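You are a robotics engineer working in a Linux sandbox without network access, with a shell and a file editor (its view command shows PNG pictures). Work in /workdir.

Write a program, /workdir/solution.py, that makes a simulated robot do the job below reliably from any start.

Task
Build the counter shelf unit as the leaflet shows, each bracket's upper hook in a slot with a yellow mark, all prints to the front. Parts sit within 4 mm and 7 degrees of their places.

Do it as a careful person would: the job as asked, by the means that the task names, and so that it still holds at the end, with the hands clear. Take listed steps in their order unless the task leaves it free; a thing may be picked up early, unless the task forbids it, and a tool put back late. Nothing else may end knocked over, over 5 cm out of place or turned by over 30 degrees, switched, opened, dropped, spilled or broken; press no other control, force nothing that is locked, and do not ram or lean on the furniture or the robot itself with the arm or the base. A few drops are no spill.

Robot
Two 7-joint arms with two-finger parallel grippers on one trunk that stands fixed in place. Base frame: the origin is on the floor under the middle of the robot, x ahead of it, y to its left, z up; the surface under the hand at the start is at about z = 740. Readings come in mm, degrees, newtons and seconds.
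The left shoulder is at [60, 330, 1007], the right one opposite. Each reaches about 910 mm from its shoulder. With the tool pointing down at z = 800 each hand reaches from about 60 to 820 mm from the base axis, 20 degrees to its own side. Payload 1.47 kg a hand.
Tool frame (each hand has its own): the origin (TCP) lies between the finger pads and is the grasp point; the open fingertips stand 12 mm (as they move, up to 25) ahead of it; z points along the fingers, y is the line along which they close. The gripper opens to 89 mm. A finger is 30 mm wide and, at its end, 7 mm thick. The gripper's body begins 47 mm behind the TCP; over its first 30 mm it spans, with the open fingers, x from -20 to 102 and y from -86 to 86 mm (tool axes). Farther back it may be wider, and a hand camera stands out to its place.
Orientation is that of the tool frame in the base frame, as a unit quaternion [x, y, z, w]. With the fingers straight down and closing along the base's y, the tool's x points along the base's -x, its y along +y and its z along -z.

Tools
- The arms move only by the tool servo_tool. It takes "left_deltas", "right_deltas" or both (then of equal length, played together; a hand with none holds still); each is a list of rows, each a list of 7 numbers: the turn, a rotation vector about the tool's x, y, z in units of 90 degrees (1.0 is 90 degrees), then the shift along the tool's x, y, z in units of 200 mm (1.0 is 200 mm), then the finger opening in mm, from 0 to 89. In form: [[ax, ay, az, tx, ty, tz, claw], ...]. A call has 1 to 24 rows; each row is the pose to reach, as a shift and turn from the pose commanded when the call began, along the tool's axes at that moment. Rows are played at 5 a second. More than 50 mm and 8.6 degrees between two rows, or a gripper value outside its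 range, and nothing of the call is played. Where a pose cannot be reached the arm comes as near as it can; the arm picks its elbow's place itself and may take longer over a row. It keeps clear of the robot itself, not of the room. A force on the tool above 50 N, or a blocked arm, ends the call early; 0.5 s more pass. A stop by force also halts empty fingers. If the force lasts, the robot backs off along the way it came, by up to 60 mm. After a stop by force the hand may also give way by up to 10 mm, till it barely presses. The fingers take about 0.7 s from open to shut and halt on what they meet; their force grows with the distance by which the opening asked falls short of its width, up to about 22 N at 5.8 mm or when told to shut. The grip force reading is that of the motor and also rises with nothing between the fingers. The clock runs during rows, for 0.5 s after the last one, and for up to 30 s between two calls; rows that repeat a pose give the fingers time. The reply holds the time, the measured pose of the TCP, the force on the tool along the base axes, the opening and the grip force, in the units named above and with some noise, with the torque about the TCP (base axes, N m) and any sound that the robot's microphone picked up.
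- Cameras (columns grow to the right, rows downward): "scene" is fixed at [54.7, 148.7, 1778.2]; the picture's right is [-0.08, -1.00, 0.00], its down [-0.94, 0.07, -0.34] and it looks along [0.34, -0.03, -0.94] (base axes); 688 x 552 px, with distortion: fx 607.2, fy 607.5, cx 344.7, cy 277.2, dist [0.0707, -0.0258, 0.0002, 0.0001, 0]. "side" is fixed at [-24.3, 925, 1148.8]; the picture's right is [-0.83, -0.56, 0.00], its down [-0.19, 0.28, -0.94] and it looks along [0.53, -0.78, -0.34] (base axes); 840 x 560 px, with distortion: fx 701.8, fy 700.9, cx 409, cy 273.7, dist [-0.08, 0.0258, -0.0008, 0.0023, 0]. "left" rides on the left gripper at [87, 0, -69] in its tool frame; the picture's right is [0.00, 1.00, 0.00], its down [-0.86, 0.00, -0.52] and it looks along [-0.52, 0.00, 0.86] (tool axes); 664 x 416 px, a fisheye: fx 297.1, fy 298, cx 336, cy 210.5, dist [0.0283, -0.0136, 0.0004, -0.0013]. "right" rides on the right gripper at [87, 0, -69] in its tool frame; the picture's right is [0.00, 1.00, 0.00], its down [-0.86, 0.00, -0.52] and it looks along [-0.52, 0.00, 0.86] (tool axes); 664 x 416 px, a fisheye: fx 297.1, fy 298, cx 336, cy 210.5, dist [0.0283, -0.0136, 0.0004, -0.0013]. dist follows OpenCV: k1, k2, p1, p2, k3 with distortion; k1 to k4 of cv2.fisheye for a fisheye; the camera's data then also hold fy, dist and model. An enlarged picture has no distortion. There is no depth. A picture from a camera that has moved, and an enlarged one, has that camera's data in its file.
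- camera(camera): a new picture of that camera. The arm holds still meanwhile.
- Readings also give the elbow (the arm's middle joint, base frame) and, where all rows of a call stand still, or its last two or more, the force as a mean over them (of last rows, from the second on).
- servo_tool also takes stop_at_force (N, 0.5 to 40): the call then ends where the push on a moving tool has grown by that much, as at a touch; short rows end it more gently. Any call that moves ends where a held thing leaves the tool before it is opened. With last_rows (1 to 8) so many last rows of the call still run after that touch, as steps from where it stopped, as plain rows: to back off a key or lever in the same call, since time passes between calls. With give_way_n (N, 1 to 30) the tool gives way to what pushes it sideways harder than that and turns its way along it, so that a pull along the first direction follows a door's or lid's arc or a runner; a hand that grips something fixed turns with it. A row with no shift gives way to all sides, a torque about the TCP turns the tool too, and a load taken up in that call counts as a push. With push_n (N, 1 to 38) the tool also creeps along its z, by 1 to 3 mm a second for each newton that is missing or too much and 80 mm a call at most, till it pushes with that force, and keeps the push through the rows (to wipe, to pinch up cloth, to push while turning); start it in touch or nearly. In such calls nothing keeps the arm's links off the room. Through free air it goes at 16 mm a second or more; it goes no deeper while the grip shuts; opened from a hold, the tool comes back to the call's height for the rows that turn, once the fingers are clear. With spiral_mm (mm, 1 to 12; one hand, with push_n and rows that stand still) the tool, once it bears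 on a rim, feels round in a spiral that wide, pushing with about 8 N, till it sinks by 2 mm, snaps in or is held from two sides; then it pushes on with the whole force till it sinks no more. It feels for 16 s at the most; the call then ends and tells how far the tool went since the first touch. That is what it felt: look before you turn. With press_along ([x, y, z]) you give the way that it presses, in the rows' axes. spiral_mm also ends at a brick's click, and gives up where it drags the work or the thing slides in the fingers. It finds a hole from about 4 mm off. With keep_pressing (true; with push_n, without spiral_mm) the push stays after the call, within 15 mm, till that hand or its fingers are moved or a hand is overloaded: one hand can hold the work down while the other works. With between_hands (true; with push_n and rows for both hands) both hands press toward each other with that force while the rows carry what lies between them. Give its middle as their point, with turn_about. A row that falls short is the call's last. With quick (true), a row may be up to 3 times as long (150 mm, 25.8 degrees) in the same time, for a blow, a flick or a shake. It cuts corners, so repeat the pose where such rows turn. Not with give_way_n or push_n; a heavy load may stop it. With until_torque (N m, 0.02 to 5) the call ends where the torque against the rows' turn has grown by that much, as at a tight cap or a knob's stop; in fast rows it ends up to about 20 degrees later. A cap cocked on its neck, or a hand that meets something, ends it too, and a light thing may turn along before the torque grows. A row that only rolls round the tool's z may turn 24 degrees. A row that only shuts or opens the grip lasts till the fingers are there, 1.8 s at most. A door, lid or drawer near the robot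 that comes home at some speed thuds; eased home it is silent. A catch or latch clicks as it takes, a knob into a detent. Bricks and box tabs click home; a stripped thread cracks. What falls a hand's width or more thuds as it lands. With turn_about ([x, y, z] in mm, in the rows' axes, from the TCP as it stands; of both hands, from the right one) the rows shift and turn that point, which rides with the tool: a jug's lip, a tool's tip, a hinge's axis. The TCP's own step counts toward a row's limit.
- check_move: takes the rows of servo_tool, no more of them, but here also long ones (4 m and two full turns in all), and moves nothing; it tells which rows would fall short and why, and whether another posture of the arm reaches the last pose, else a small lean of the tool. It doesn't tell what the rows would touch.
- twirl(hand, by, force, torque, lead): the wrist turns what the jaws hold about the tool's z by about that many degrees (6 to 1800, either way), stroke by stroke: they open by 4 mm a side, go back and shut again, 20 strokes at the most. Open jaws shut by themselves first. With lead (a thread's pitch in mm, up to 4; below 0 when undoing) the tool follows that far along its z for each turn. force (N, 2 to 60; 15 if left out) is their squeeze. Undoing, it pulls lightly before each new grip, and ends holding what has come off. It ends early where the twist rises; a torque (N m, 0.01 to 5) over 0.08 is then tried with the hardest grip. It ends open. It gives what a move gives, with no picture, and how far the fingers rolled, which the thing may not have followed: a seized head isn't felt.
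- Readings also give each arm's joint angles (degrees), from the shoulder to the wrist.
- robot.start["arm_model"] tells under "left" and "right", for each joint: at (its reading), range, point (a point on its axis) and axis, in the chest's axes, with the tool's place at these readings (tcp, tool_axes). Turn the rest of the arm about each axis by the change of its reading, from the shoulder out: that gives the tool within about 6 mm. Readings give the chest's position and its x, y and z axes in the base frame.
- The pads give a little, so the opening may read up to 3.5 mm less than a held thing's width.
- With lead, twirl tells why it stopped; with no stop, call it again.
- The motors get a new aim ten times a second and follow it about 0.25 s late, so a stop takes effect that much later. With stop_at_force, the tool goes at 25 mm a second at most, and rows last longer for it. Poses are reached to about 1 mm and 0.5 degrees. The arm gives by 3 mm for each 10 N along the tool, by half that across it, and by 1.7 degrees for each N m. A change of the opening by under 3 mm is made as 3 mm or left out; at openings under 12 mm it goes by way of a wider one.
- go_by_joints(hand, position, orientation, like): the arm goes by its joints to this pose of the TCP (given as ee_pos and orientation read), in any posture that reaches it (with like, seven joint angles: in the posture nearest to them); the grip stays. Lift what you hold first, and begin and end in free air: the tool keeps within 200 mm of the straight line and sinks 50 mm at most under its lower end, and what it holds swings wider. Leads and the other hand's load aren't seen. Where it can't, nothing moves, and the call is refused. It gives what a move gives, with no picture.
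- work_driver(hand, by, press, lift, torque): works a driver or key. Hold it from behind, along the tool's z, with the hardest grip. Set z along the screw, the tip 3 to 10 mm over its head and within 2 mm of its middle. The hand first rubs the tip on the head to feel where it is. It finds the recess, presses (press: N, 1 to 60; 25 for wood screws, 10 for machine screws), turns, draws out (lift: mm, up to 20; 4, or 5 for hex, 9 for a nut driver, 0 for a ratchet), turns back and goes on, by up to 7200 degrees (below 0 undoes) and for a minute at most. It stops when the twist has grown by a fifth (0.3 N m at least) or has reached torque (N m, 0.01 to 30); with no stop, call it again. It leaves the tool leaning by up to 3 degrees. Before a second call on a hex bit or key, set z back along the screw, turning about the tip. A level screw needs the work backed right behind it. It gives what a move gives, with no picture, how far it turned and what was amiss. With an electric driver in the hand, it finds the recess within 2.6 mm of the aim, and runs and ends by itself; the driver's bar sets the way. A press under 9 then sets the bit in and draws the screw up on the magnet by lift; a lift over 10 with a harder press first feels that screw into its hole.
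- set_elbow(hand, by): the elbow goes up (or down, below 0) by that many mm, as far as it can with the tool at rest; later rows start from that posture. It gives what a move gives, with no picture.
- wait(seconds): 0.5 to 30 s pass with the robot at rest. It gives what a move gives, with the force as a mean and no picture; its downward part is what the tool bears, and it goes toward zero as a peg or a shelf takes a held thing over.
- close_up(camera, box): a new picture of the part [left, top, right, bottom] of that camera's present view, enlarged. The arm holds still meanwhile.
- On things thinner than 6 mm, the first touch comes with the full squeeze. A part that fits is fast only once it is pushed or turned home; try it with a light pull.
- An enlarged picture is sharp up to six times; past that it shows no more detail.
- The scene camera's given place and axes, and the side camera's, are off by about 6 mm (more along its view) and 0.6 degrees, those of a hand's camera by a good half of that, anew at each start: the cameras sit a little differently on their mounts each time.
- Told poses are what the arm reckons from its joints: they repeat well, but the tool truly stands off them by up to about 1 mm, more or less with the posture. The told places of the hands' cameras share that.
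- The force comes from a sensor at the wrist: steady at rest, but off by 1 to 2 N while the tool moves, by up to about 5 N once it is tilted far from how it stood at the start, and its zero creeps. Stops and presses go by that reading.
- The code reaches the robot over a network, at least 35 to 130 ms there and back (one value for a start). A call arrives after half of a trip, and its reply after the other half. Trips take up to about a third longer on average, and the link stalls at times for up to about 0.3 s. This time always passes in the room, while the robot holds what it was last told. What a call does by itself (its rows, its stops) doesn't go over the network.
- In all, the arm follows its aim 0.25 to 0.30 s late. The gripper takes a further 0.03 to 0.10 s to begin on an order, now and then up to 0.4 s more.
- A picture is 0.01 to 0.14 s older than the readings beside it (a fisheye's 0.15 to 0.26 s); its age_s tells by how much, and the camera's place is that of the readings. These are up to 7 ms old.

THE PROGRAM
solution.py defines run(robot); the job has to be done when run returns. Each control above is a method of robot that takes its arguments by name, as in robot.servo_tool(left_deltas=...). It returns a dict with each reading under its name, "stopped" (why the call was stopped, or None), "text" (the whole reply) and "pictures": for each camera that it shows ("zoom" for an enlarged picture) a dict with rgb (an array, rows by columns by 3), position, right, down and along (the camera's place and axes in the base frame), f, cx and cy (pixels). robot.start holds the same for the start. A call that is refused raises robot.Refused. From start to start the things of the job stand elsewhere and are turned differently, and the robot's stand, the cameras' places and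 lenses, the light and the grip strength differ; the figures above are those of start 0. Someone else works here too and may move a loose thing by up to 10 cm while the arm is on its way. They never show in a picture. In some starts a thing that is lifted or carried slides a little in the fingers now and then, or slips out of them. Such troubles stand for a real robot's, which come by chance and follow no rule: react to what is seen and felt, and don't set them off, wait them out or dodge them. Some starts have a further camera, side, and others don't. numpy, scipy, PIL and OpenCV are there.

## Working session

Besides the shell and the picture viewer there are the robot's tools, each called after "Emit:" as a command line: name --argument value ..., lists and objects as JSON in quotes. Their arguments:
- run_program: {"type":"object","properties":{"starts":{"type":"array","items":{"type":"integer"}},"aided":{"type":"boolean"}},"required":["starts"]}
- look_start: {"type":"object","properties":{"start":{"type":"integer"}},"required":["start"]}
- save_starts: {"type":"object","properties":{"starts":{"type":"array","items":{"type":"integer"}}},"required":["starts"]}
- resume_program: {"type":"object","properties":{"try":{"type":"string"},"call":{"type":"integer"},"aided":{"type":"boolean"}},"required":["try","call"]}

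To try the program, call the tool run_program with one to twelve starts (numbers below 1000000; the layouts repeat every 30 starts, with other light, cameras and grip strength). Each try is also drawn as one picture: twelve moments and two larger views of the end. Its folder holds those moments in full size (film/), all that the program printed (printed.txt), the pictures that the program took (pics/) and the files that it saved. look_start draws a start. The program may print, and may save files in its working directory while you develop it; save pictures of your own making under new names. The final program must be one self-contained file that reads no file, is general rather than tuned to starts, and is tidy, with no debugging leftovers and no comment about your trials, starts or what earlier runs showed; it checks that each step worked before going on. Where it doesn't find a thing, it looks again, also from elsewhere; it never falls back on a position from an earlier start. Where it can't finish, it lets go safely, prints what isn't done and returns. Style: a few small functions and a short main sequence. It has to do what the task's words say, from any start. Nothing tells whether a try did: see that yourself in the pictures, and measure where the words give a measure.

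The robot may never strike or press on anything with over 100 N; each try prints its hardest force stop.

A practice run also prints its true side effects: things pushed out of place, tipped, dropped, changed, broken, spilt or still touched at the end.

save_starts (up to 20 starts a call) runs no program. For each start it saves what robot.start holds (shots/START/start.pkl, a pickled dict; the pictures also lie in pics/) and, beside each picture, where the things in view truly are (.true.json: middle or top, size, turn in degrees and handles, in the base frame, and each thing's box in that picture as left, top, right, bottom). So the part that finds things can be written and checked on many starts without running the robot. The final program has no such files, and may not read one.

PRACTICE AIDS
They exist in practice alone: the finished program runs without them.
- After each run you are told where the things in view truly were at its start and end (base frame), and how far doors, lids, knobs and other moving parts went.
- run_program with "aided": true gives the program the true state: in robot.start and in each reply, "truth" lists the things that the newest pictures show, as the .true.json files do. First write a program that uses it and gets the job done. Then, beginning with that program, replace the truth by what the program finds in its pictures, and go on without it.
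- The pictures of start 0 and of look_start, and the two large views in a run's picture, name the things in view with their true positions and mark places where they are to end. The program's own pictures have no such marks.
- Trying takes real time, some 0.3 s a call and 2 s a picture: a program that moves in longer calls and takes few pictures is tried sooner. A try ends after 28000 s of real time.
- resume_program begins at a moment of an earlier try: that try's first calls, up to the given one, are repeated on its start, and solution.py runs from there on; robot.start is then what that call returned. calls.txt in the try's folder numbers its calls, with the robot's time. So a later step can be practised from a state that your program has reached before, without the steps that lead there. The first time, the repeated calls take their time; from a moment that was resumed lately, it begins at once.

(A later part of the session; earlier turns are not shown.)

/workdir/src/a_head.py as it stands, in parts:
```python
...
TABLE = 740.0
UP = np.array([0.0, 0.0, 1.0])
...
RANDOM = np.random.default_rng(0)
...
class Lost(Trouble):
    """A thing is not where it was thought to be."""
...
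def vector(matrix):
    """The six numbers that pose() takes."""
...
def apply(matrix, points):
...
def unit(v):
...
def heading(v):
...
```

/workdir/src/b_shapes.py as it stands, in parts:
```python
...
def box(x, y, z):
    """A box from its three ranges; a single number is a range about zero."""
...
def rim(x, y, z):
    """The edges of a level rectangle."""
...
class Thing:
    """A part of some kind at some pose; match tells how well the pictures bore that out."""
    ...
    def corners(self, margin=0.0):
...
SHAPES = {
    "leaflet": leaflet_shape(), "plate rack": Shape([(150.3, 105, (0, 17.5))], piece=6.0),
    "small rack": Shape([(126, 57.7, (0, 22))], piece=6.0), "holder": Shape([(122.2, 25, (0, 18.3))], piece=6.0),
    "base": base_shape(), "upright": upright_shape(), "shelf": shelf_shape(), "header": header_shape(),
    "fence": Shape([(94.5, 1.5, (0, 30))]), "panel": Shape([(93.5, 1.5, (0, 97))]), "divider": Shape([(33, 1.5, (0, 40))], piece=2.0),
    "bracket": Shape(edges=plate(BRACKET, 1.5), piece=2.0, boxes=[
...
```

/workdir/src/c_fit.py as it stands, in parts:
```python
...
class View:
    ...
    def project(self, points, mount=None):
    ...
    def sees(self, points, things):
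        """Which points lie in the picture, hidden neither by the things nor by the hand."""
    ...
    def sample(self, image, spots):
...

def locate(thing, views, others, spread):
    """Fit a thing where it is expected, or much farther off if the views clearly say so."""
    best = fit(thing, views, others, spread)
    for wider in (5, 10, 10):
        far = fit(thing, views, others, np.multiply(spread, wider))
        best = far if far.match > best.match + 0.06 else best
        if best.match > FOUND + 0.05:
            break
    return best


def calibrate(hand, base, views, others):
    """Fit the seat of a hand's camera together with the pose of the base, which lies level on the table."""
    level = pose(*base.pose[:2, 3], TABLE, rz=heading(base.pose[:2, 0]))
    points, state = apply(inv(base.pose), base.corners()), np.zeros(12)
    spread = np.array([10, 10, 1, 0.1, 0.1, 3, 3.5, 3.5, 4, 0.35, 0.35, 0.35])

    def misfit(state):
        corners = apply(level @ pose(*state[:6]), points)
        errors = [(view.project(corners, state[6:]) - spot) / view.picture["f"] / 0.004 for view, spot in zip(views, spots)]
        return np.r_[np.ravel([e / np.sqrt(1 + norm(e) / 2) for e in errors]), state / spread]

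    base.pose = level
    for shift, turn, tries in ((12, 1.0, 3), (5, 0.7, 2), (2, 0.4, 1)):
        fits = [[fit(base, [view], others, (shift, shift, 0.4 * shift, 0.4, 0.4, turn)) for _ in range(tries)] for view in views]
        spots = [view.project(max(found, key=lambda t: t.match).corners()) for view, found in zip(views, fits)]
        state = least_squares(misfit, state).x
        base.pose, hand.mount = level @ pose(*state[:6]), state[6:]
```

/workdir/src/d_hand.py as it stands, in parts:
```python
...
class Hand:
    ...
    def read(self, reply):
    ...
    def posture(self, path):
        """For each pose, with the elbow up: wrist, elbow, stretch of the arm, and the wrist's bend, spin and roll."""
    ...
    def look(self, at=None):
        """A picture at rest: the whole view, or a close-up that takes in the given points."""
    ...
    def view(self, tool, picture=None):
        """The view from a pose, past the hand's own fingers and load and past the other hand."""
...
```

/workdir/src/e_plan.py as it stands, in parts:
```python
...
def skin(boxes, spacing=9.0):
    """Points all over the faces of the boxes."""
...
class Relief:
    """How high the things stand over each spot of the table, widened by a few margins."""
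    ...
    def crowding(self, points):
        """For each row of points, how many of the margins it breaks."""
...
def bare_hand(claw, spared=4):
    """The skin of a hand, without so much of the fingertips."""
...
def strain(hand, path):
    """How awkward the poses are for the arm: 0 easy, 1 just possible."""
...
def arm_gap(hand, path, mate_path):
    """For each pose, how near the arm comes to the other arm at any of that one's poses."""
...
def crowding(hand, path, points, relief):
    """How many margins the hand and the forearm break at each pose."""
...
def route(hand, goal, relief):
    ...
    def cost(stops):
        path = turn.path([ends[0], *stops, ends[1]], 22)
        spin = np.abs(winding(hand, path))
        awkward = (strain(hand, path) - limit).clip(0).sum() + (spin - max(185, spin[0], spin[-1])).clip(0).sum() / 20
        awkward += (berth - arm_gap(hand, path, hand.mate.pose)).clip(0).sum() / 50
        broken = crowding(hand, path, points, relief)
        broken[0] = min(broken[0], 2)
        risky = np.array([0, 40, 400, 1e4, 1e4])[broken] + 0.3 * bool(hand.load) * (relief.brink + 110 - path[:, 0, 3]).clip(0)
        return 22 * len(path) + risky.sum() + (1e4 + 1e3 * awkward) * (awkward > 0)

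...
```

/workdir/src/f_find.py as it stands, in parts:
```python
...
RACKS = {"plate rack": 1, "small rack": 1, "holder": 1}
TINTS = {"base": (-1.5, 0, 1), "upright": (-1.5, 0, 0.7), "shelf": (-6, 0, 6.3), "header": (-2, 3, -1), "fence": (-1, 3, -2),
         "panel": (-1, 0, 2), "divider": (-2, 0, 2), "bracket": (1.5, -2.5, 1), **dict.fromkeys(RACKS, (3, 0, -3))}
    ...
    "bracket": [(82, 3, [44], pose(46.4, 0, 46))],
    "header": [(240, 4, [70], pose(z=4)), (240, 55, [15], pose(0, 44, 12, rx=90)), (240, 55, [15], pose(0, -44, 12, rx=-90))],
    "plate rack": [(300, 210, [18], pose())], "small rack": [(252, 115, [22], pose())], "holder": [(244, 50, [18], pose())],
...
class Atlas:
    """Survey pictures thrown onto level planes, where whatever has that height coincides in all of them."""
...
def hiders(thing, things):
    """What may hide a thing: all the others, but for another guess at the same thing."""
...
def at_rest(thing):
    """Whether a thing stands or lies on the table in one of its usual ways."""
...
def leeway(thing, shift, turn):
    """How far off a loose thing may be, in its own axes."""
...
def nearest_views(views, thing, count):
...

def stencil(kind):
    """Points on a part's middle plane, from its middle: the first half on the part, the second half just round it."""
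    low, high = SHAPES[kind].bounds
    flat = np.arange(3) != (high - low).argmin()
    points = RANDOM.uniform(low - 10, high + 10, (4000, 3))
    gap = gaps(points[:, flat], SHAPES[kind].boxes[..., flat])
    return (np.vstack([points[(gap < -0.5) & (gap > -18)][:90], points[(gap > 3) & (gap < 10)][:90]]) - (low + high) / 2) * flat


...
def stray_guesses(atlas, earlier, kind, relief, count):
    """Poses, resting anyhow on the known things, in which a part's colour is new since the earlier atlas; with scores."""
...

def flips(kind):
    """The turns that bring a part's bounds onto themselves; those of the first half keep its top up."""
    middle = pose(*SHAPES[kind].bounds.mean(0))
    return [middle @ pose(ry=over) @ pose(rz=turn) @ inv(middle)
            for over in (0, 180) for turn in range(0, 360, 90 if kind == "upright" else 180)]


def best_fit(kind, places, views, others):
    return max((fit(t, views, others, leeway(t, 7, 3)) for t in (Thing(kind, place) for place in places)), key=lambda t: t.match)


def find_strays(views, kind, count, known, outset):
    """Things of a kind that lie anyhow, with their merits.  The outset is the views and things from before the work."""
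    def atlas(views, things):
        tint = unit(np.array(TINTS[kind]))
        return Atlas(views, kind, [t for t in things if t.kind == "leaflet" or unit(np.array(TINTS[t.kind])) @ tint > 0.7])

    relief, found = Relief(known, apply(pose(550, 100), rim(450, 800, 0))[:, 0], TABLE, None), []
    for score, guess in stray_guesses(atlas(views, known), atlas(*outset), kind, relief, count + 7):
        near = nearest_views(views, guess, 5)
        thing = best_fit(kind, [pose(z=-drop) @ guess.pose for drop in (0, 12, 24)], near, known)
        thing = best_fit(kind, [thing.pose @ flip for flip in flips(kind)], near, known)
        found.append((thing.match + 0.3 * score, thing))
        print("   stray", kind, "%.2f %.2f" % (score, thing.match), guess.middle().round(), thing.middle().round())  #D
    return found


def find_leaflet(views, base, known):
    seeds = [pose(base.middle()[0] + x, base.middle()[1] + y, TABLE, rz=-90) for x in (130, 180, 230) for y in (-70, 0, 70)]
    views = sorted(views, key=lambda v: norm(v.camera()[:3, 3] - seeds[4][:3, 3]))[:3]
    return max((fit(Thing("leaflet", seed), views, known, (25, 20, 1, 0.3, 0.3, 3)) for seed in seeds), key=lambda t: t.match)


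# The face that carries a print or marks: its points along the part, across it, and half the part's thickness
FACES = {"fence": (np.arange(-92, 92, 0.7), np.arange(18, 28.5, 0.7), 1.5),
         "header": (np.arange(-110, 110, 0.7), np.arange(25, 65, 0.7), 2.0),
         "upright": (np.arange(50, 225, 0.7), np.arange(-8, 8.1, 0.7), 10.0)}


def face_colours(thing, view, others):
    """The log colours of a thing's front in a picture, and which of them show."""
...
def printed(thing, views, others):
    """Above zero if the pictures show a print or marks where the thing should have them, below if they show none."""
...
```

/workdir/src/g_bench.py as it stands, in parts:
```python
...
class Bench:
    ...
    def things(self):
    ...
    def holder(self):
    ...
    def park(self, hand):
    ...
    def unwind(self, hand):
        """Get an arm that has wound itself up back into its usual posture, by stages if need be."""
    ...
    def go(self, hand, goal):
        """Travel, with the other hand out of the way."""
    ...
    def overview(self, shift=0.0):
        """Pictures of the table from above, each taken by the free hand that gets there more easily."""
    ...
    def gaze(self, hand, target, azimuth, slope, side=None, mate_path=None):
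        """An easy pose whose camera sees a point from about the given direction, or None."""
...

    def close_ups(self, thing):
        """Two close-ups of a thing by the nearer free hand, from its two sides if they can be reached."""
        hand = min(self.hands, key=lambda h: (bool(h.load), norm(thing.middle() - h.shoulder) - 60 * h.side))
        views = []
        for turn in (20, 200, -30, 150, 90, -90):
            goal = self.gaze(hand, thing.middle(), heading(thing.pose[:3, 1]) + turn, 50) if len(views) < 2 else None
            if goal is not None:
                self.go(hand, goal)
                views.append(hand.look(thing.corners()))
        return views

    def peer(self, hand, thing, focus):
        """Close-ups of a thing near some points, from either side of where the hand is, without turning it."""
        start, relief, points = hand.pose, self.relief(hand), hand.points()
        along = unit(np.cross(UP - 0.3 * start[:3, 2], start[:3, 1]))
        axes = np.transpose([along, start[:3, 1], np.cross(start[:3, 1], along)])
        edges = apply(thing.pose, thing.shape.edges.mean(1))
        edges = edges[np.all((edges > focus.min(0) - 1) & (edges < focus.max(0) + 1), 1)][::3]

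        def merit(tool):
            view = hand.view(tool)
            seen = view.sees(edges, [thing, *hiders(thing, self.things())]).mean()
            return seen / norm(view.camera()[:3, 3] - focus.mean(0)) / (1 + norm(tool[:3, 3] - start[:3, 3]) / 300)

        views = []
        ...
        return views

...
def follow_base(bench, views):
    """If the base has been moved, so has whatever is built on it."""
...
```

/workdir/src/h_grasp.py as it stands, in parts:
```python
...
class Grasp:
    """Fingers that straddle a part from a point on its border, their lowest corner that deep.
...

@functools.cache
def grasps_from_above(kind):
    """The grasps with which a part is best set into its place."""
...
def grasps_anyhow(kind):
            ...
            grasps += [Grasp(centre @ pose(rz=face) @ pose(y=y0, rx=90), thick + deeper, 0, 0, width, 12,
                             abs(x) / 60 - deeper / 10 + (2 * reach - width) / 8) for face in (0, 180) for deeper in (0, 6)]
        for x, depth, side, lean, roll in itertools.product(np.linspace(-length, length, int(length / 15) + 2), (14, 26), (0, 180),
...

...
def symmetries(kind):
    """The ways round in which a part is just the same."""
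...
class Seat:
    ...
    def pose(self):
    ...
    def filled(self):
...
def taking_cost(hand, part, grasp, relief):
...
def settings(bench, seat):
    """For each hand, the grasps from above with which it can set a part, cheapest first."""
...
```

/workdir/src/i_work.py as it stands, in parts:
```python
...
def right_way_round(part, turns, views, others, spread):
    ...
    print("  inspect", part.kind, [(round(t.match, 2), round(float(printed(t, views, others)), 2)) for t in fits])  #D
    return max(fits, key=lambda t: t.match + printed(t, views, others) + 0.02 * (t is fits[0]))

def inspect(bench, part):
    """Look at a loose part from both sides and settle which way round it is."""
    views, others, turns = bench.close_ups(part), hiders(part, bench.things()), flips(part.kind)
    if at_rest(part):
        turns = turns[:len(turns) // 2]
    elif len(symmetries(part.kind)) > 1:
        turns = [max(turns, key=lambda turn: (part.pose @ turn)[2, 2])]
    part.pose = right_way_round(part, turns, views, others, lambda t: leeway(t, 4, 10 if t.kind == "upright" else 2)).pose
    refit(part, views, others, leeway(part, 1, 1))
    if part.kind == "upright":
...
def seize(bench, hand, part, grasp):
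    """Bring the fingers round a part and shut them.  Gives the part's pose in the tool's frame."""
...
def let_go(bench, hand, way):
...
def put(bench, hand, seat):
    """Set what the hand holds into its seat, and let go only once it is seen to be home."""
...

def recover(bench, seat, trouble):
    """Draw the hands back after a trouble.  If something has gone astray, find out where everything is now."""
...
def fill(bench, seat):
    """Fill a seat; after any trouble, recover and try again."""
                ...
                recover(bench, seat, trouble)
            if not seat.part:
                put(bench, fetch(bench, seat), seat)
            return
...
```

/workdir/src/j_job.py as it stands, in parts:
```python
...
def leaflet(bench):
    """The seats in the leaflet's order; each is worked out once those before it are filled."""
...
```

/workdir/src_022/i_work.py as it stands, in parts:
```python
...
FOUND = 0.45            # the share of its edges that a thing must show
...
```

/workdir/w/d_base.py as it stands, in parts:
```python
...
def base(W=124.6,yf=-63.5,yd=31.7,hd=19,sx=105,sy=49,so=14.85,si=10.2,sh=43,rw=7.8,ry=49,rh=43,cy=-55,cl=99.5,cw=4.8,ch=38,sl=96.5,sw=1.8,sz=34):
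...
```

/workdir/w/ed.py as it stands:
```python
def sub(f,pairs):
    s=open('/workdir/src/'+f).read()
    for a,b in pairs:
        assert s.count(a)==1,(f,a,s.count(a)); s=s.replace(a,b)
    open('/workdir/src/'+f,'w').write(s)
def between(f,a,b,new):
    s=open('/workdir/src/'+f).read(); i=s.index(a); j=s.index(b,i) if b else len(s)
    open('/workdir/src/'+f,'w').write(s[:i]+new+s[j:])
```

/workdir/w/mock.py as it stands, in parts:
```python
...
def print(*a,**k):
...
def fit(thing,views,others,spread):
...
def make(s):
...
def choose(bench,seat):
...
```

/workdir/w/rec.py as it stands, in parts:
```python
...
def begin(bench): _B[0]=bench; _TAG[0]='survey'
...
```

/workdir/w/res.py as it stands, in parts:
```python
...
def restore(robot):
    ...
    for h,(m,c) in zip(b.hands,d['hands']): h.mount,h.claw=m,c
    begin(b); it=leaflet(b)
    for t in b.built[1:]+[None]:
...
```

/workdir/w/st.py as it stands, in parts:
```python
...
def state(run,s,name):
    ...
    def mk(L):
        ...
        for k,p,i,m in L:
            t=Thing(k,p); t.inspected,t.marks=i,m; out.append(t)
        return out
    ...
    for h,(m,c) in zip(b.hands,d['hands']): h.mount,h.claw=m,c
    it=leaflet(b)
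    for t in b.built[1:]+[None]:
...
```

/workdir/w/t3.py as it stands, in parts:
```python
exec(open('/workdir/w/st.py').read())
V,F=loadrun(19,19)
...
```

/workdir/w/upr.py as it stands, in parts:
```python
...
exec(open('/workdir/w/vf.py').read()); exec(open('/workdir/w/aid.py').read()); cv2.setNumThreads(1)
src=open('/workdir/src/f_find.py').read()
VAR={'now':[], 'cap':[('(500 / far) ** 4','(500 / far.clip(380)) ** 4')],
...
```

```bash
cd /workdir; cat > /tmp/e.py <<'E'
exec(open('/workdir/w/ed.py').read())
sub('h_grasp.py',[("(2 * reach - width) / 8)","abs(2 * reach - width) / 8)")])
between('c_fit.py','def locate(','def calibrate(','')
sub('f_find.py',[('def stencil(kind):','@functools.cache\ndef stencil(kind):')])
between('f_find.py','def flips(kind):','def find_leaflet','''def flips(kind):
    """The turns that bring a part nearly onto itself; those of the first half keep its top up."""
    middle = pose(*SHAPES[kind].bounds.mean(0))
    axis = pose(-87.5, 0, -6, ry=10.8) if kind == "bracket" else middle
    return [axis @ pose(rx=over) @ inv(axis) @ middle @ pose(rz=turn) @ inv(middle)
            for over in (0, 180) for turn in range(0, 360, 90 if kind == "upright" else 180)]


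def sunk(thing):
    """A penalty for a pose that reaches into the table."""
    return 0.03 * max(0, TABLE - 3 - apply(thing.pose, thing.shape.edges[:, 0])[:, 2].min())


def credit(thing, views, others):
    """How well the views bear out a fitted part, by its edges and by its colour."""
    points = apply(thing.pose, np.split(stencil(thing.kind), 2)[0] + thing.shape.bounds.mean(0))
    seen = np.array([view.sees(points, others) for view in views])
    colours = np.log(np.vstack([view.sample(view.rgb, view.project(points[None])) for view in views]) + 6)
    tinted = np.tanh(colours @ TINTS[thing.kind] - 0.5).clip(0)
    return thing.match + 0.3 * (tinted[seen].sum() + 1) / (seen.sum() + 2) - sunk(thing)


def locate(thing, views, others, spread):
    """Fit a part where it is expected, or much farther off if the views clearly say so."""
    best = fit(thing, views, others, spread)
    for wider in (5, 10, 10):
        far = fit(thing, views, others, np.multiply(spread, wider))
        best = far if credit(far, views, others) > credit(best, views, others) + 0.06 else best
        if best.match > FOUND + 0.05:
            break
    return best


def puzzle_out(part, views, others, rounds):
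    """The pose of a part that lies anyhow, by fits from a guess that is lowered, turned over and jolted at random."""
    middle, places = pose(*part.shape.bounds.mean(0)), [pose(z=-drop) @ part.pose for drop in (0, 12, 24)]
    part = Thing(part.kind, part.pose)
    for jolt in np.minimum(range(rounds), 1):
        fits = [fit(guess, views, others, leeway(guess, 7, 3)) for guess in (Thing(part.kind, place) for place in places)]
        part = max([part, *fits], key=lambda t: credit(t, views, others))
        places = [part.pose @ flip @ middle @ pose(*jolt * RANDOM.normal(size=6) * leeway(part, 7, 3)) @ inv(middle)
                  for flip in flips(part.kind)]
    return part


def find_strays(views, kind, count, known, outset):
    """Things of a kind that lie anyhow, with their merits.  The outset is the views and things from before the work."""
    def atlas(views, things):
        tint = unit(np.array(TINTS[kind]))
        return Atlas(views, kind, [t for t in things if t.kind == "leaflet" or unit(np.array(TINTS[t.kind])) @ tint > 0.7])

    relief, found = Relief(known, apply(pose(550, 100), rim(450, 800, 0))[:, 0], TABLE, None), []
    for score, guess in stray_guesses(atlas(views, known), atlas(*outset), kind, relief, count + 7):
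        thing = puzzle_out(guess, nearest_views(views, guess, 5), known, 2)
        found.append((thing.match + 0.6 * score - 0.13 - sunk(thing), thing))
        print("   stray", kind, "%.2f %.2f" % (score, thing.match), guess.middle().round(), thing.middle().round())  #D
    return found


''')
sub('i_work.py',[
('''    return max(fits, key=lambda t: t.match + printed(t, views, others) + 0.02 * (t is fits[0]))''',
'''    return max(fits, key=lambda t: credit(t, views, others) + printed(t, views, others) + 0.02 * (t is fits[0]))'''),
('''    views, others, turns = bench.close_ups(part), hiders(part, bench.things()), flips(part.kind)
    if at_rest(part):
        turns = turns[:len(turns) // 2]
    elif len(symmetries(part.kind)) > 1:
''','''    views, others, turns = bench.close_ups(part), hiders(part, bench.things()), flips(part.kind)
    if not at_rest(part):
        part.pose = puzzle_out(part, views, others, 12).pose
    if at_rest(part):
        turns = turns[:len(turns) // 2]
    elif len(symmetries(part.kind)) > 1:
''')])
between('g_bench.py','    def close_ups(self, thing):','    def peer(','''    def close_ups(self, thing):
        """Close-ups of a thing by the nearer free hand: from its two sides, and a third if it does not rest as usual."""
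        hand = min(self.hands, key=lambda h: (bool(h.load), norm(thing.middle() - h.shoulder) - 60 * h.side))
        count, margin, views = (2, 0, []) if at_rest(thing) else (3, 15, [])
        for turn in (20, 200, -70, 110, -30, 150):
            goal = self.gaze(hand, thing.middle(), heading(thing.pose[:3, 1]) + turn, 50) if len(views) < count else None
            if goal is not None:
                self.go(hand, goal)
                views.append(hand.look(thing.corners(margin)))
        if not views:
            raise Lost(f"the {thing.kind} cannot be looked at")
        return views

''')
E
python3 /tmp/e.py; python3 w/names.py; (OMP_NUM_THREADS=1 python3 w/mock.py 0,6,22 & OMP_NUM_THREADS=1 python3 w/mock.py 17,8,13; wait) 2>&1 | cut -c1-250
```

```text
unused globals []
unused def __getattr__
0 8  uR uR uL uL fL fL pL pL bR bR bL bL sL sL fL fL dL dL bR bR bL bL sL sL fL fL dL dL calls 935 rows 3697 strain 1.01 94s
17 -85  uL uL uR uR fL fL pL pL bR bR bR bR sL sL fL fL dR dR bL bL bR bR sL sL fL fL dL dR hL hL calls 1016 rows 3987 strain 0.95 100s
header: no free path
6 -93  uL uL uR uR> fL fL pL pL bL bL bR bR sL sL fL fL dL dL bL bL bR bR sL sL fL fL dL dL hL hL calls 1028 rows 3785 strain 1.02 106s
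8 -87  uR uR uR uR fL fL pL pL bR bR bL bL sL sL fL fL dR dR bL bL bR bR sL sL fL fL dL dR hL hL calls 1003 rows 3810 strain 1.03 105s
22 62  uR uR uL uL fL fL pL pL bR bR bL bL sL sL fL fL dL dL bR bR bL bL sL sL fL fL dL dL hL hL calls 992 rows 3608 strain 1.02 93s
13 3  uL uL uL uL fL fL pL pL bR bR bR bR sL sL fL fL dR dL bR bR bL bL sL sL fL fL dR dL calls 943 rows 3767 strain 1.00 93s
```

```bash
cd /workdir; cat > /tmp/a.py <<'E'
__name__='x'; exec(open('/workdir/w/mock.py').read())
_route=route
def route(hand,goal,relief):
    try: return _route(hand,goal,relief)
    except Trouble:
        builtins.print(''.join(traceback.format_stack()[-5:-1]))
        P=[hand.pose,goal]; builtins.print(hand.name,vector(hand.pose),vector(goal),strain(hand,P),crowding(hand,P,hand.points(),relief),hand.posture(P)[2:],hand.joints,arm_gap(hand,P,hand.mate.pose),vector(hand.mate.pose)); raise
for s in map(int,sys.argv[1].split(',')):
    r,b=make(s); LINE[0]=''
    for seat in leaflet(b):
        if any(t.kind==seat.kind for t in b.loose): fill(b,seat)
    builtins.print(s,LINE[0])
E
(OMP_NUM_THREADS=1 python3 /tmp/a.py 0,6,1,3,28 & OMP_NUM_THREADS=1 python3 /tmp/a.py 6,7,23,25,26; wait) 2>&1 | cut -c1-250
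```

```text
  File "/workdir/src/i_work.py", line 261, in fill
    put(bench, fetch(bench, seat), seat)
  File "/workdir/src/i_work.py", line 189, in put
    bench.go(hand, seat.tool(hand.load.pose, seat.way[0]))
  File "/workdir/src/g_bench.py", line 82, in go
    self.travel(hand, goal)
  File "/workdir/src/g_bench.py", line 39, in travel
    arrived = hand.play(route(hand, goal, self.relief(hand)))

left [ 724.95  210.77  850.53 -115.94 -132.91   -6.32] [ 651.34  183.22 1068.06  120.39 -128.76    5.26] [0.65 0.67] [2 0] (array([610.72, 611.97]), array([68.98, 88.85]), array([111.74, -81.89]), array([5.68, 4.95])) [15, -7, -52, 87, -6, 92, np.flo
header: no free path
6  uL uL uR uR> fL fL pL pL bL bL bR bR sL sL fL fL dL dL bL bL bR bR sL sL fL fL dL dL hL hL
7  uR uR uL uL fL fL pL pL bR bR bR bR sL sL fL fL dR dL bR bR bL bL sL sL fL fL dL dL hL hL
23  uR uR> uR uR fL fL pL pL bR bR bR bR sR sR fL fL dL dL bL bL bR bR sL sL fL fL dL dR
  File "/workdir/src/i_work.py", line 229, in fetch
    take(bench, hand, part, grasp)
  File "/workdir/src/i_work.py", line 68, in take
    held = seize(bench, hand, part, grasp)
  File "/workdir/src/i_work.py", line 44, in seize
    bench.travel(hand, tool(70))
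  File "/workdir/src/g_bench.py", line 39, in travel
    arrived = hand.play(route(hand, goal, self.relief(hand)))

left [610.1  507.25 934.28 105.95 123.35   7.25] [657.27 530.74 851.67 139.65 -98.89  -5.57] [0.   0.56] [0 3] (array([474.68, 603.59]), array([45.7 , 76.54]), array([ 66.16, -90.56]), array([18.06,  2.1 ])) [15, -7, -52, 87, -6, 92, np.float64(66.16
header: no free path
  File "/workdir/src/i_work.py", line 229, in fetch
    take(bench, hand, part, grasp)
  File "/workdir/src/i_work.py", line 68, in take
    held = seize(bench, hand, part, grasp)
  File "/workdir/src/i_work.py", line 44, in seize
    bench.travel(hand, tool(70))
  File "/workdir/src/g_bench.py", line 39, in travel
    arrived = hand.play(route(hand, goal, self.relief(hand)))

left [ 401.18  639.21 1183.02 -167.33  -60.14   -7.61] [657.27 530.74 851.67 139.65 -98.89  -5.57] [0.   0.56] [0 3] (array([550.67, 603.59]), array([91.85, 76.54]), array([ -2.63, -90.56]), array([0.01, 2.1 ])) [15, -7, -52, 87, -6, 92, np.float64(-
header: no free path
  File "/workdir/src/i_work.py", line 229, in fetch
    take(bench, hand, part, grasp)
  File "/workdir/src/i_work.py", line 68, in take
    held = seize(bench, hand, part, grasp)
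  File "/workdir/src/i_work.py", line 44, in seize
    bench.travel(hand, tool(70))
  File "/workdir/src/g_bench.py", line 39, in travel
    arrived = hand.play(route(hand, goal, self.relief(hand)))

left [ 401.18  639.21 1183.02 -167.33  -60.14   -7.61] [657.27 530.74 851.67 139.65 -98.89  -5.57] [0.   0.56] [0 3] (array([550.67, 603.59]), array([91.85, 76.54]), array([ -2.63, -90.56]), array([0.01, 2.1 ])) [15, -7, -52, 87, -6, 92, np.float64(-
header: no free path
  File "/workdir/src/i_work.py", line 229, in fetch
    take(bench, hand, part, grasp)
  File "/workdir/src/i_work.py", line 68, in take
    held = seize(bench, hand, part, grasp)
  File "/workdir/src/i_work.py", line 44, in seize
    bench.travel(hand, tool(70))
  File "/workdir/src/g_bench.py", line 39, in travel
    arrived = hand.play(route(hand, goal, self.relief(hand)))

left [ 401.18  639.21 1183.02 -167.33  -60.14   -7.61] [657.27 530.74 851.67 139.65 -98.89  -5.57] [0.   0.56] [0 3] (array([550.67, 603.59]), array([91.85, 76.54]), array([ -2.63, -90.56]), array([0.01, 2.1 ])) [15, -7, -52, 87, -6, 92, np.float64(-
header: no free path
  File "/workdir/src/i_work.py", line 229, in fetch
    take(bench, hand, part, grasp)
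  File "/workdir/src/i_work.py", line 68, in take
    held = seize(bench, hand, part, grasp)
  File "/workdir/src/i_work.py", line 44, in seize
    bench.travel(hand, tool(70))
  File "/workdir/src/g_bench.py", line 39, in travel
    arrived = hand.play(route(hand, goal, self.relief(hand)))

left [ 401.18  639.21 1183.02 -167.33  -60.14   -7.61] [657.27 530.74 851.67 139.65 -98.89  -5.57] [0.   0.56] [0 3] (array([550.67, 603.59]), array([91.85, 76.54]), array([ -2.63, -90.56]), array([0.01, 2.1 ])) [15, -7, -52, 87, -6, 92, np.float64(-
header: no free path
  File "/workdir/src/i_work.py", line 229, in fetch
    take(bench, hand, part, grasp)
  File "/workdir/src/i_work.py", line 68, in take
    held = seize(bench, hand, part, grasp)
  File "/workdir/src/i_work.py", line 44, in seize
    bench.travel(hand, tool(70))
  File "/workdir/src/g_bench.py", line 39, in travel
    arrived = hand.play(route(hand, goal, self.relief(hand)))

left [ 401.18  639.21 1183.02 -167.33  -60.14   -7.61] [657.27 530.74 851.67 139.65 -98.89  -5.57] [0.   0.56] [0 3] (array([550.67, 603.59]), array([91.85, 76.54]), array([ -2.63, -90.56]), array([0.01, 2.1 ])) [15, -7, -52, 87, -6, 92, np.float64(-
header: no free path
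  File "/workdir/src/i_work.py", line 229, in fetch
    take(bench, hand, part, grasp)
  File "/workdir/src/i_work.py", line 68, in take
    held = seize(bench, hand, part, grasp)
  File "/workdir/src/i_work.py", line 44, in seize
    bench.travel(hand, tool(70))
  File "/workdir/src/g_bench.py", line 39, in travel
    arrived = hand.play(route(hand, goal, self.relief(hand)))

left [ 401.18  639.21 1183.02 -167.33  -60.14   -7.61] [657.27 530.74 851.67 139.65 -98.89  -5.57] [0.   0.56] [0 3] (array([550.67, 603.59]), array([91.85, 76.54]), array([ -2.63, -90.56]), array([0.01, 2.1 ])) [15, -7, -52, 87, -6, 92, np.float64(-
header: no free path
  File "/workdir/src/i_work.py", line 229, in fetch
    take(bench, hand, part, grasp)
  File "/workdir/src/i_work.py", line 68, in take
    held = seize(bench, hand, part, grasp)
  File "/workdir/src/i_work.py", line 44, in seize
    bench.travel(hand, tool(70))
  File "/workdir/src/g_bench.py", line 39, in travel
    arrived = hand.play(route(hand, goal, self.relief(hand)))

left [ 401.18  639.21 1183.02 -167.33  -60.14   -7.61] [657.27 530.74 851.67 139.65 -98.89  -5.57] [0.   0.56] [0 3] (array([550.67, 603.59]), array([91.85, 76.54]), array([ -2.63, -90.56]), array([0.01, 2.1 ])) [15, -7, -52, 87, -6, 92, np.float64(-
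header: no free path
Traceback (most recent call last):
  File "/tmp/a.py", line 11, in <module>
    if any(t.kind==seat.kind for t in b.loose): fill(b,seat)
                                                ~~~~^^^^^^^^
  File "/workdir/src/i_work.py", line 266, in fill
    raise Trouble(f"the {seat.name} could not be set")
x.Trouble: the header could not be set
0  uR uR uL uL fL fL pL pL bR bR bL bL sL sL fL fL dL dL bR bR bL bL sL sL fL fL dL dL
  File "/workdir/src/i_work.py", line 261, in fill
    put(bench, fetch(bench, seat), seat)
  File "/workdir/src/i_work.py", line 189, in put
    bench.go(hand, seat.tool(hand.load.pose, seat.way[0]))
  File "/workdir/src/g_bench.py", line 82, in go
    self.travel(hand, goal)
  File "/workdir/src/g_bench.py", line 39, in travel
    arrived = hand.play(route(hand, goal, self.relief(hand)))

left [ 724.95  210.77  850.53 -115.94 -132.91   -6.32] [ 651.34  183.22 1068.06  120.39 -128.76    5.26] [0.65 0.67] [2 0] (array([610.72, 611.97]), array([68.98, 88.85]), array([111.74, -81.89]), array([5.68, 4.95])) [15, -7, -52, 87, -6, 92, np.flo
header: no free path
6  uL uL uR uR> fL fL pL pL bL bL bR bR sL sL fL fL dL dL bL bL bR bR sL sL fL fL dL dL hL hL
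1  uL uL uR uR fL fL pL pL bL bL bL bL sL sL fL fL dL dL bL bL bR bR sL sL fL fL dL dL hL hL
3  uL uL uL uL fL fL pL pL bR bR bR bR sL sL fL fL dR dL bR bR bR bR sL sL fL fL dL dL hL hL
lower panel: the place of the lower panel is out of reach
lower panel: the place of the lower panel is out of reach
lower panel: the place of the lower panel is out of reach
lower panel: the place of the lower panel is out of reach
lower panel: the place of the lower panel is out of reach
lower panel: the place of the lower panel is out of reach
lower panel: the place of the lower panel is out of reach
lower panel: the place of the lower panel is out of reach
Traceback (most recent call last):
  File "/tmp/a.py", line 11, in <module>
    if any(t.kind==seat.kind for t in b.loose): fill(b,seat)
                                                ~~~~^^^^^^^^
  File "/workdir/src/i_work.py", line 266, in fill
    raise Trouble(f"the {seat.name} could not be set")
x.Trouble: the lower panel could not be set
```

```bash
cd /workdir; ls shots/28/pics; cat > /tmp/a.py <<'E'
__name__='x'; exec(open('/workdir/w/mock.py').read())
for s in (28,25,23):
    r,b=make(s)
    for t in b.things(): builtins.print(t.kind,t.middle().round(),round(heading(t.pose[:2,0])),end='; ')
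    builtins.print()
builtins.print(glob.glob('/workdir/pics/found*.pkl'))
for s in range(30):
    r,b=make(s); t=b.built[0]; builtins.print(s,t.pose[:2,3].round(),round(heading(t.pose[:2,0])),[round(float(min(norm(apply(t.pose,(x,0,0))[:2]-h.shoulder[:2]) for h in b.hands))) for x in (-105,0,105)],end=' | ')
E
OMP_NUM_THREADS=1 python3 /tmp/a.py; python3 -c "
import cv2,numpy as np
a=cv2.imread('/workdir/shots/28/pics/000_scene.png');b=cv2.imread('/workdir/shots/25/pics/000_scene.png');cv2.imwrite('/workdir/pics/a.png',np.hstack([a,b]))"
```

```text
000_left.json
000_left.png
000_left.true.json
000_right.json
000_right.png
000_right.true.json
000_scene.json
000_scene.png
000_scene.true.json
000_side.json
000_side.png
000_side.true.json
upright [826. 130. 856.] -97; panel [ 618. -147.  794.] -90; upright [ 854. -179.  856.] -32; panel [ 673. -147.  794.] -90; bracket [501. 212. 765.] 2; divider [513. 244. 764.] 2; bracket [503. 150. 765.] 2; divider [515. 182. 764.] 2; shelf [507. 406. 757.] -89; fence [ 522. -147.  761.] -90; bracket [506.  88. 765.] 2; divider [518. 120. 764.] 2; bracket [508.  26. 765.] 2; divider [520.  58. 764.] 2; shelf [667. 397. 757.] -94; fence [ 479. -147.  761.] -90; fence [ 565. -147.  761.] -90; base [710. 115. 761.] -83; leaflet [943. 115. 872.] -90; 
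plate rack [ 479. -142.  748.] 178; small rack [366. 140. 751.] 97; holder [615. 398. 748.] 90; shelf [380. 401. 757.] -90; shelf [506. 404. 757.] -95; panel [ 536. -144.  795.] 88; panel [ 480. -142.  795.] 88; fence [ 344. -135.  760.] 88; fence [ 386. -138.  761.] 88; fence [ 428. -138.  760.] 88; divider [355. 249. 764.] 7; divider [376.  65. 764.] 6; divider [362. 188. 764.] 7; divider [369. 124. 764.] 7; bracket [346. 216. 764.] 7; bracket [367.  31. 764.] 6; bracket [354. 154. 764.] 6; bracket [361.  93. 764.] 6; header [674. 448. 771.] 101; upright [ 740. -149.  856.] 108; upright [593.  14. 856.] -142; base [589. 152. 761.] -179; leaflet [822. 152. 872.] -90; 
upright [ 818. -182.  856.] 105; panel [ 480. -200.  794.] -91; upright [ 737. -195.  856.] 48; panel [ 535. -201.  794.] -91; bracket [389. 135. 765.] -11; divider [408. 163. 764.] -11; bracket [377.  74. 765.] -11; divider [396. 103. 764.] -11; shelf [356. 335. 757.] -82; fence [ 385. -199.  761.] -91; bracket [365.  13. 765.] -11; divider [384.  42. 764.] -11; bracket [353. -47. 765.] -11; divider [372. -19. 764.] -11; shelf [484. 342. 757.] -92; fence [ 342. -198.  761.] -91; fence [ 428. -200.  761.] -91; base [610.  66. 761.] -76; leaflet [843.  66. 872.] -90; 
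['/workdir/pics/found93.pkl', '/workdir/pics/found106.pkl', '/workdir/pics/found100.pkl', '/workdir/pics/found19.pkl', '/workdir/pics/found105.pkl', '/workdir/pics/found67.pkl', '/workdir/pics/found85.pkl', '/workdir/pics/found114.pkl', '/workdir/pics/found5.pkl', '/workdir/pics/found107.pkl', '/workdir/pics/found63.pkl', '/workdir/pics/found61.pkl', '/workdir/pics/found98.pkl', '/workdir/pics/found64.pkl', '/workdir/pics/found2.pkl', '/workdir/pics/found101.pkl', '/workdir/pics/found69.pkl', '/workdir/pics/found99.pkl', '/workdir/pics/found12.pkl', '/workdir/pics/found66.pkl', '/workdir/pics/found104.pkl', '/workdir/pics/found110.pkl', '/workdir/pics/found70.pkl', '/workdir/pics/found97.pkl', '/workdir/pics/found68.pkl', '/workdir/pics/found82.pkl']
0 [537. 203.] 8 [399, 494, 592] | 1 [546. 134.] -180 [623, 524, 429] | 2 [537. 204.] -92 [481, 493, 527] | 3 [586. 116.] -6 [468, 567, 669] | 4 [572.  81.] -88 [528, 570, 600] | 5 [543. 173.] -89 [483, 508, 552] | 6 [650. 161.] -94 [600, 614, 644] | 7 [536. 188.] 6 [402, 497, 595] | 8 [569.  56.] -87 [533, 579, 586] | 9 [543.  55.] -90 [511, 556, 559] | 10 [550.  65.] -82 [502, 558, 583] | 11 [556. 125.] -90 [506, 537, 585] | 12 [546. 120.] -90 [496, 529, 579] | 13 [529. 129.] 3 [419, 511, 607] | 14 [586.  66.] -92 [553, 588, 597] | 15 [569. 129.] -89 [517, 548, 596] | 16 [548. 150.] -102 [516, 520, 545] | 17 [551. 126.] -85 [492, 532, 588] | 18 [613. 218.] -35 [470, 564, 662] | 19 [573. 114.] -83 [512, 557, 616] | 20 [527. 127.] -86 [470, 510, 566] | 21 [536.  54.] -179 [642, 550, 464] | 22 [502. 237.] 62 [435, 452, 491] | 23 [658.  78.] -76 [592, 649, 694] | 24 [564. 165.] -89 [507, 531, 573] | 25 [589. 103.] -179 [674, 576, 482] | 26 [520. 155.] 20 [419, 492, 576] | 27 [553. 217.] -90 [493, 506, 539] | 28 [759. 121.] -83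 [694, 729, 777] | 29 [542. 105.] -87 [492, 532, 588] | 
```

View /workdir/pics/a.png

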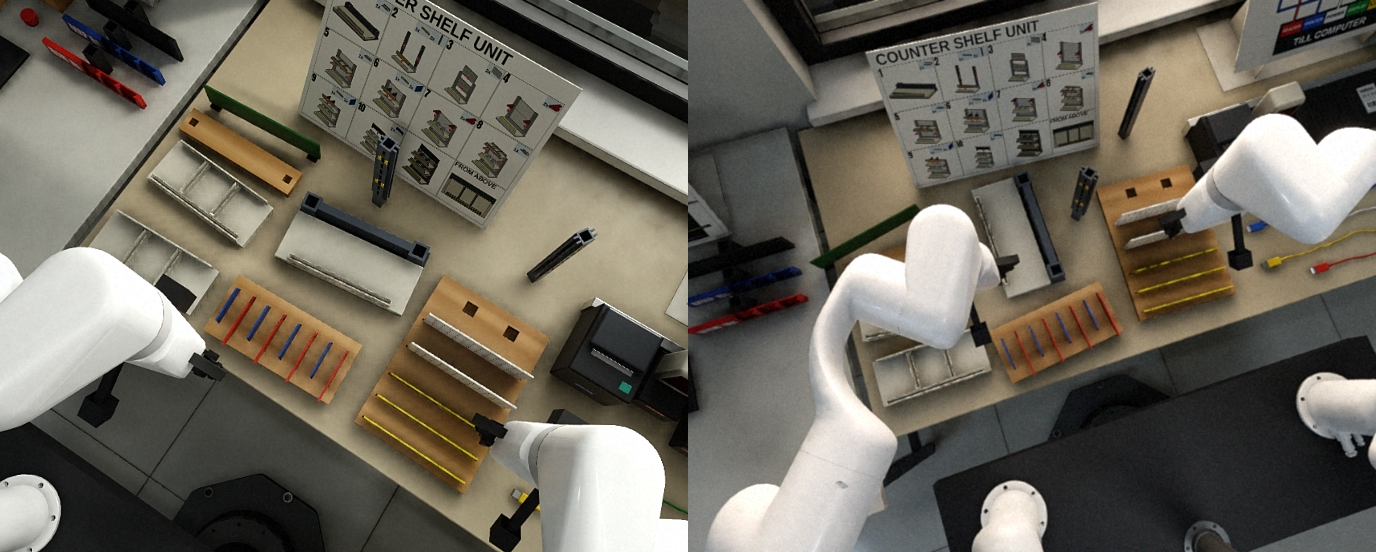

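```bash
cd /workdir; cat > /tmp/a.py <<'E'
__name__='x'; exec(open('/workdir/w/mock.py').read())
def costs(s,shift,turn=0):
    r,b=make(s); base=b.built[0]; base.pose=pose(*shift)@base.pose@pose(rz=turn); out=[]
    b.loose=[t for t in b.loose if t.kind!='upright']
    for seat in leaflet(b):
        o=settings(b,seat); c=min([x[0]+x[1].cost for h in o for x in o[h]],default=99); out.append('%s %.0f'%(seat.kind[:3],c))
        seat.part=seat.filled(); b.built.append(seat.part)
    builtins.print(s,shift,turn,' '.join(out),flush=True)
if sys.argv[1]=='a':
  for sh in ((-45,10),(-60,25),(-60,0)): costs(28,sh)
  costs(23,(0,0))
else:
  r,b=make(25); t=[t for t in b.loose if t.kind=='header'][0]; builtins.print(vector(t.pose),t.corners()[:,:2].round())
  costs(28,(-45,10),-25);  costs(28,(-45,10),25); costs(6,(0,0))
E
OMP_NUM_THREADS=1 python3 /tmp/a.py a & OMP_NUM_THREADS=1 python3 /tmp/a.py b; wait
```

```text
[674.11 445.29 734.9   -3.27   2.6  101.43] [[708. 330.]
 [707. 334.]
 [688. 326.]
 [687. 330.]
 [660. 565.]
 [659. 569.]
 [641. 561.]
 [640. 565.]]
28 (-45, 10) -25 upr 1 upr 1 fen 0 pan 99 pan 7 bra 2 bra 1 she 2 fen 0 div 0 div 0 bra 0 bra 0 she 0 fen 0 div 0 div 0 hea 4
28 (-45, 10) 0 upr 1 upr 2 fen 0 pan 29 pan 4 bra 1 bra 1 she 1 fen 0 div 0 div 0 bra 0 bra 1 she 0 fen 0 div 0 div 1 hea 3
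28 (-45, 10) 25 upr 0 upr 2 fen 0 pan 6 pan 2 bra 1 bra 2 she 1 fen 0 div 0 div 1 bra 0 bra 1 she 1 fen 0 div 0 div 1 hea 1
28 (-60, 25) 0 upr 1 upr 2 fen 0 pan 6 pan 3 bra 2 bra 1 she 1 fen 0 div 0 div 0 bra 0 bra 1 she 0 fen 0 div 0 div 0 hea 2
28 (-60, 0) 0 upr 1 upr 2 fen 0 pan 7 pan 3 bra 1 bra 1 she 1 fen 0 div 0 div 0 bra 0 bra 1 she 0 fen 0 div 0 div 1 hea 2
6 (0, 0) 0 upr 0 upr 1 fen 0 pan 4 pan 2 bra 2 bra 1 she 1 fen 0 div 0 div 0 bra 0 bra 0 she 0 fen 0 div 0 div 0 hea 1
23 (0, 0) 0 upr 0 upr 1 fen 0 pan 4 pan 1 bra 1 bra 1 she 1 fen 0 div 0 div 0 bra 0 bra 0 she 0 fen 0 div 0 div 1 hea 1
```

```bash
cd /workdir; cat > /tmp/a.py <<'E'
__name__='x'; exec(open('/workdir/w/mock.py').read())
r,b=make(25); b.loose=[t for t in b.loose if t.kind in('header',*RACKS)]
for seat in leaflet(b):
    if seat.kind=='header': break
    seat.part=seat.filled(); b.built.append(seat.part)
t=[t for t in b.loose if t.kind=='header'][0]; o=settings(b,seat); relief=b.relief(without=t); h=b.hands[0]
builtins.print(at_rest(t),b.area[:,1].max())
for c,g in o[h][:12]:
    tool=t.pose@g.aim; P=[tool, tool @ pose(z=-30), tool @ pose(z=-70), pose(z=70) @ tool]
    builtins.print(round(c,1),vector(g.pose).round(),round(taking_cost(h,t,g,relief),1),crowding(h,P,bare_hand(g.claw),relief),crowding(h,P,bare_hand(g.claw),b.relief()),strain(h,P))
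VERB=1
for turn in flips('header')[:2]:
    t.pose=t.pose@turn; choose(b,seat)
E
OMP_NUM_THREADS=1 python3 /tmp/a.py
```

```text
False 569.1289038113341
0.2 [ -0.  -0.  59.   0. 180.   0.] 0.2 [1 1 1 1] [2 2 1 1] [0. 0. 0. 0.]
0.0 [   2.   -0.   61.   -0. -175.   -0.] 0.4 [1 1 1 1] [2 2 1 1] [0. 0. 0. 0.]
0.2 [  2.   0.  61. 180.   0.  -8.] 0.4 [1 1 1 1] [2 2 1 1] [0. 0. 0. 0.]
0.4 [  0.   0.  59. 180.   0.   0.] 0.2 [1 1 1 1] [2 2 1 1] [0. 0. 0. 0.]
0.0 [   4.   -0.   62.   -0. -170.   -0.] 0.6 [1 1 1 1] [2 2 1 1] [0.   0.   0.03 0.02]
0.1 [  4.   0.  62. 179.   0. -16.] 0.6 [1 1 1 1] [2 2 1 1] [0.   0.   0.03 0.02]
0.0 [   7.   -0.   62.   -0. -165.   -0.] 0.8 [1 1 1 1] [2 2 1 1] [0.   0.   0.08 0.05]
0.0 [  7.   0.  62. 178.   0. -23.] 0.8 [1 1 1 1] [2 2 1 1] [0.   0.   0.08 0.05]
0.0 [  9.   0.  63. 177.   0. -31.] 2.3 [1 1 2 1] [2 2 2 1] [0.01 0.05 0.14 0.09]
0.0 [   9.   -0.   63.   -0. -160.   -0.] 1.0 [1 1 1 1] [2 2 1 1] [0.01 0.05 0.14 0.09]
0.0 [ 20.  -0.  59.   0. 180.   0.] 1.0 [1 1 1 1] [2 2 1 1] [0. 0. 0. 0.]
0.2 [ 20.   0.  59. 180.   0.   0.] 1.0 [1 1 1 1] [2 2 1 1] [0. 0. 0. 0.]
 plan left 0.4 [ -0.    -0.    59.47   0.   180.     0.  ] 24 0.0
 plan left 0.4 [ -0.    -0.    59.47   0.   180.     0.  ] 24 0.0
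```

```bash
cd /workdir; cat > /tmp/e.py <<'E'
exec(open('/workdir/w/ed.py').read())
sub('f_find.py',[("(240, 4, [70], pose(z=4))","(240, 4, [70], pose(z=2))")])
sub('e_plan.py',[('''        risky = np.array([0, 40, 400, 1e4, 1e4])[broken] +''','''        risky = np.array([0, 40, 400, 2000 if broken[-1] == 3 else 1e4, 1e4])[broken] +''')])
sub('i_work.py',[('''def recover(bench, seat, trouble):''','''def draw_near(bench):
    """If the base stands too far off for the hands, drag it nearer by its front channel, as far as there is room."""
    def remoteness(shift):
        return min(norm((base.pose[:3, 3] + shift - hand.shoulder)[:2]) for hand in bench.hands)

    def cost(hand, grasp):
        return taking_cost(hand, base, grasp, relief) + taking_cost(hand, Thing("base", pose(*shift) @ base.pose), grasp, relief)

    base, relief = bench.built[0], Relief(bench.loose + bench.fixed, bench.area, TABLE, None)
    track = np.linspace(0.4, 1, 4)[:, None, None]
    footprint = apply(base.pose, skin([box(125, (-114, 16), (25, 25))]))
    shifts = [s for s in np.mgrid[-120:1:10, -60:61:10, :1].reshape(3, -1).T if relief.crowding(footprint + track * s).max() <= 1]
    shift = min(shifts, key=lambda s: max(remoteness(s), 620) + 0.2 * norm(s), default=np.zeros(3))
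    if remoteness(0) > max(660, remoteness(shift) + 20):
        grasps = [Grasp(pose(0, -104.9, 34.8), 12, side, lean, 10.3, 12) for side in (0, 180) for lean in range(-30, 31, 10)]
        hand, grasp = min(itertools.product(bench.hands, grasps), key=lambda plan: cost(*plan))
        bench.park(hand.mate)
        seize(bench, hand, base, grasp)
        hand.shift(shift + 4 * unit(shift), 6, stop_at_force=38)
        print("  dragged", shift, hand.pose[:3, 3], hand.force, hand.opening)  #D
        hand.shift(-4 * unit(shift))
        let_go(bench, hand, UP)
        for thing in bench.built:
            thing.pose = pose(*shift) @ thing.pose
        follow_base(bench, bench.overview())
        print("  base", vector(base.pose))  #D


def recover(bench, seat, trouble):'''),
('''            if not seat.part:
                put(''','''            if len(bench.built) <= 3 and not bench.holder():
                draw_near(bench)
            if not seat.part:
                put('''),
])
E
python3 /tmp/e.py; python3 w/names.py
python3 - <<'E'
s=open('/workdir/w/res.py').read()
s=s.replace("t=Thing(k,p); t.inspected,t.marks=i,m; out.append(t)","t=Thing(k,p); t.inspected,t.marks,t.match=i,m,.6; out.append(t)")
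s=s.replace("    begin(b); it=leaflet(b)","    b.floor=TABLE; begin(b); it=leaflet(b)")
open('/workdir/w/res.py','w').write(s)
s=open('/workdir/w/st.py').read()
s=s.replace("t=Thing(k,p); t.inspected,t.marks=i,m; out.append(t)","t=Thing(k,p); t.inspected,t.marks,t.match=i,m,.6; out.append(t)").replace("    it=leaflet(b)","    b.floor=TABLE; it=leaflet(b)")
open('/workdir/w/st.py','w').write(s)
E
cat > w/x9.py <<'E'

def run(robot):
    bench,seat,rest=restore(robot); h=bench.hands[0]
    h.load=Thing('panel',inv(grasps_from_above('panel')[0].pose)); h.grasp=grasps_from_above('panel')[0]; h.claw=0
    bench.loose.remove([t for t in bench.loose if t.kind=='panel'][0])
    print(h.joints); 
    t0=SPY.n
    bench.unwind(h); print('end',h.joints,vector(inv(h.home)@h.pose),SPY.n-t0)
E
python3 w/res.py 31 142 lower_panel x9
```

```text
unused globals []
unused def __getattr__
resume 031_start142 call 261
```

Emit:
resume_program --try "031_start142" --call 345

```text
start 142: the program ran to its end; ended at 609 s after 13 calls; force stops 0; side effects: su panel0 is still touched; picture: runs/032_start142/film.png
truly, at the start (base frame, mm): shelf base middle [544.0, 214.0, 761.0], turned 62.0 degrees; slotted upright middle [659.0, 12.0, 856.0], turned -73.0 degrees; back panel middle [417.0, -47.0, 794.0], turned -90.0 degrees; slotted upright middle [602.0, -58.0, 856.0], turned 133.0 degrees; back panel middle [472.0, -47.0, 794.0], turned -90.0 degrees; shelf bracket middle [294.0, 295.0, 765.0], turned -86.0 degrees; shelf divider middle [305.0, 327.0, 764.0], turned 4.0 degrees; shelf bracket middle [298.0, 233.0, 765.0], turned -86.0 degrees; shelf divider middle [309.0, 266.0, 764.0], turned 4.0 degrees; metal shelf middle [309.0, 486.0, 757.0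], turned -82.0 degrees; price fence middle [322.0, -47.0, 761.0], turned -90.0 degrees; shelf bracket middle [302.0, 171.0, 765.0], turned -86.0 degrees; shelf divider middle [313.0, 204.0, 764.0], turned 4.0 degrees; shelf bracket middle [306.0, 110.0, 765.0], turned -86.0 degrees; shelf divider middle [317.0, 142.0, 764.0], turned 4.0 degrees; metal shelf middle [463.0, 508.0, 757.0], turned -89.0 degrees
truly, at the end (base frame, mm): shelf base middle [544.0, 214.0, 761.0], turned 62.0 degrees; slotted upright middle [550.0, 330.0, 864.0], turned 62.0 degrees; back panel middle [536.0, 313.0, 1333.0], turned -70.0 degrees; slotted upright middle [452.0, 144.0, 864.0], turned 62.0 degrees; back panel middle [472.0, -47.0, 794.0], turned -90.0 degrees; shelf bracket middle [294.0, 295.0, 765.0], turned -86.0 degrees; shelf divider middle [305.0, 327.0, 764.0], turned 4.0 degrees; shelf bracket middle [298.0, 233.0, 765.0], turned -86.0 degrees; shelf divider middle [309.0, 266.0, 764.0], turned 4.0 degrees; metal shelf middle [309.0, 486.0, 757.0], turned -82.0 degrees; price fence middle [595.0, 188.0, 778.0], turned 62.0 degrees; shelf bracket middle [302.0, 171.0, 765.0], turned -86.0 degrees; shelf divider middle [313.0, 204.0, 764.0], turned 4.0 degrees; shelf bracket middle [306.0, 110.0, 765.0], turned -86.0 degrees; shelf divider middle [317.0, 142.0, 764.0], turned 4.0 degrees; metal shelf middle [463.0, 508.0, 757.0], turned -89.0 degrees
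```

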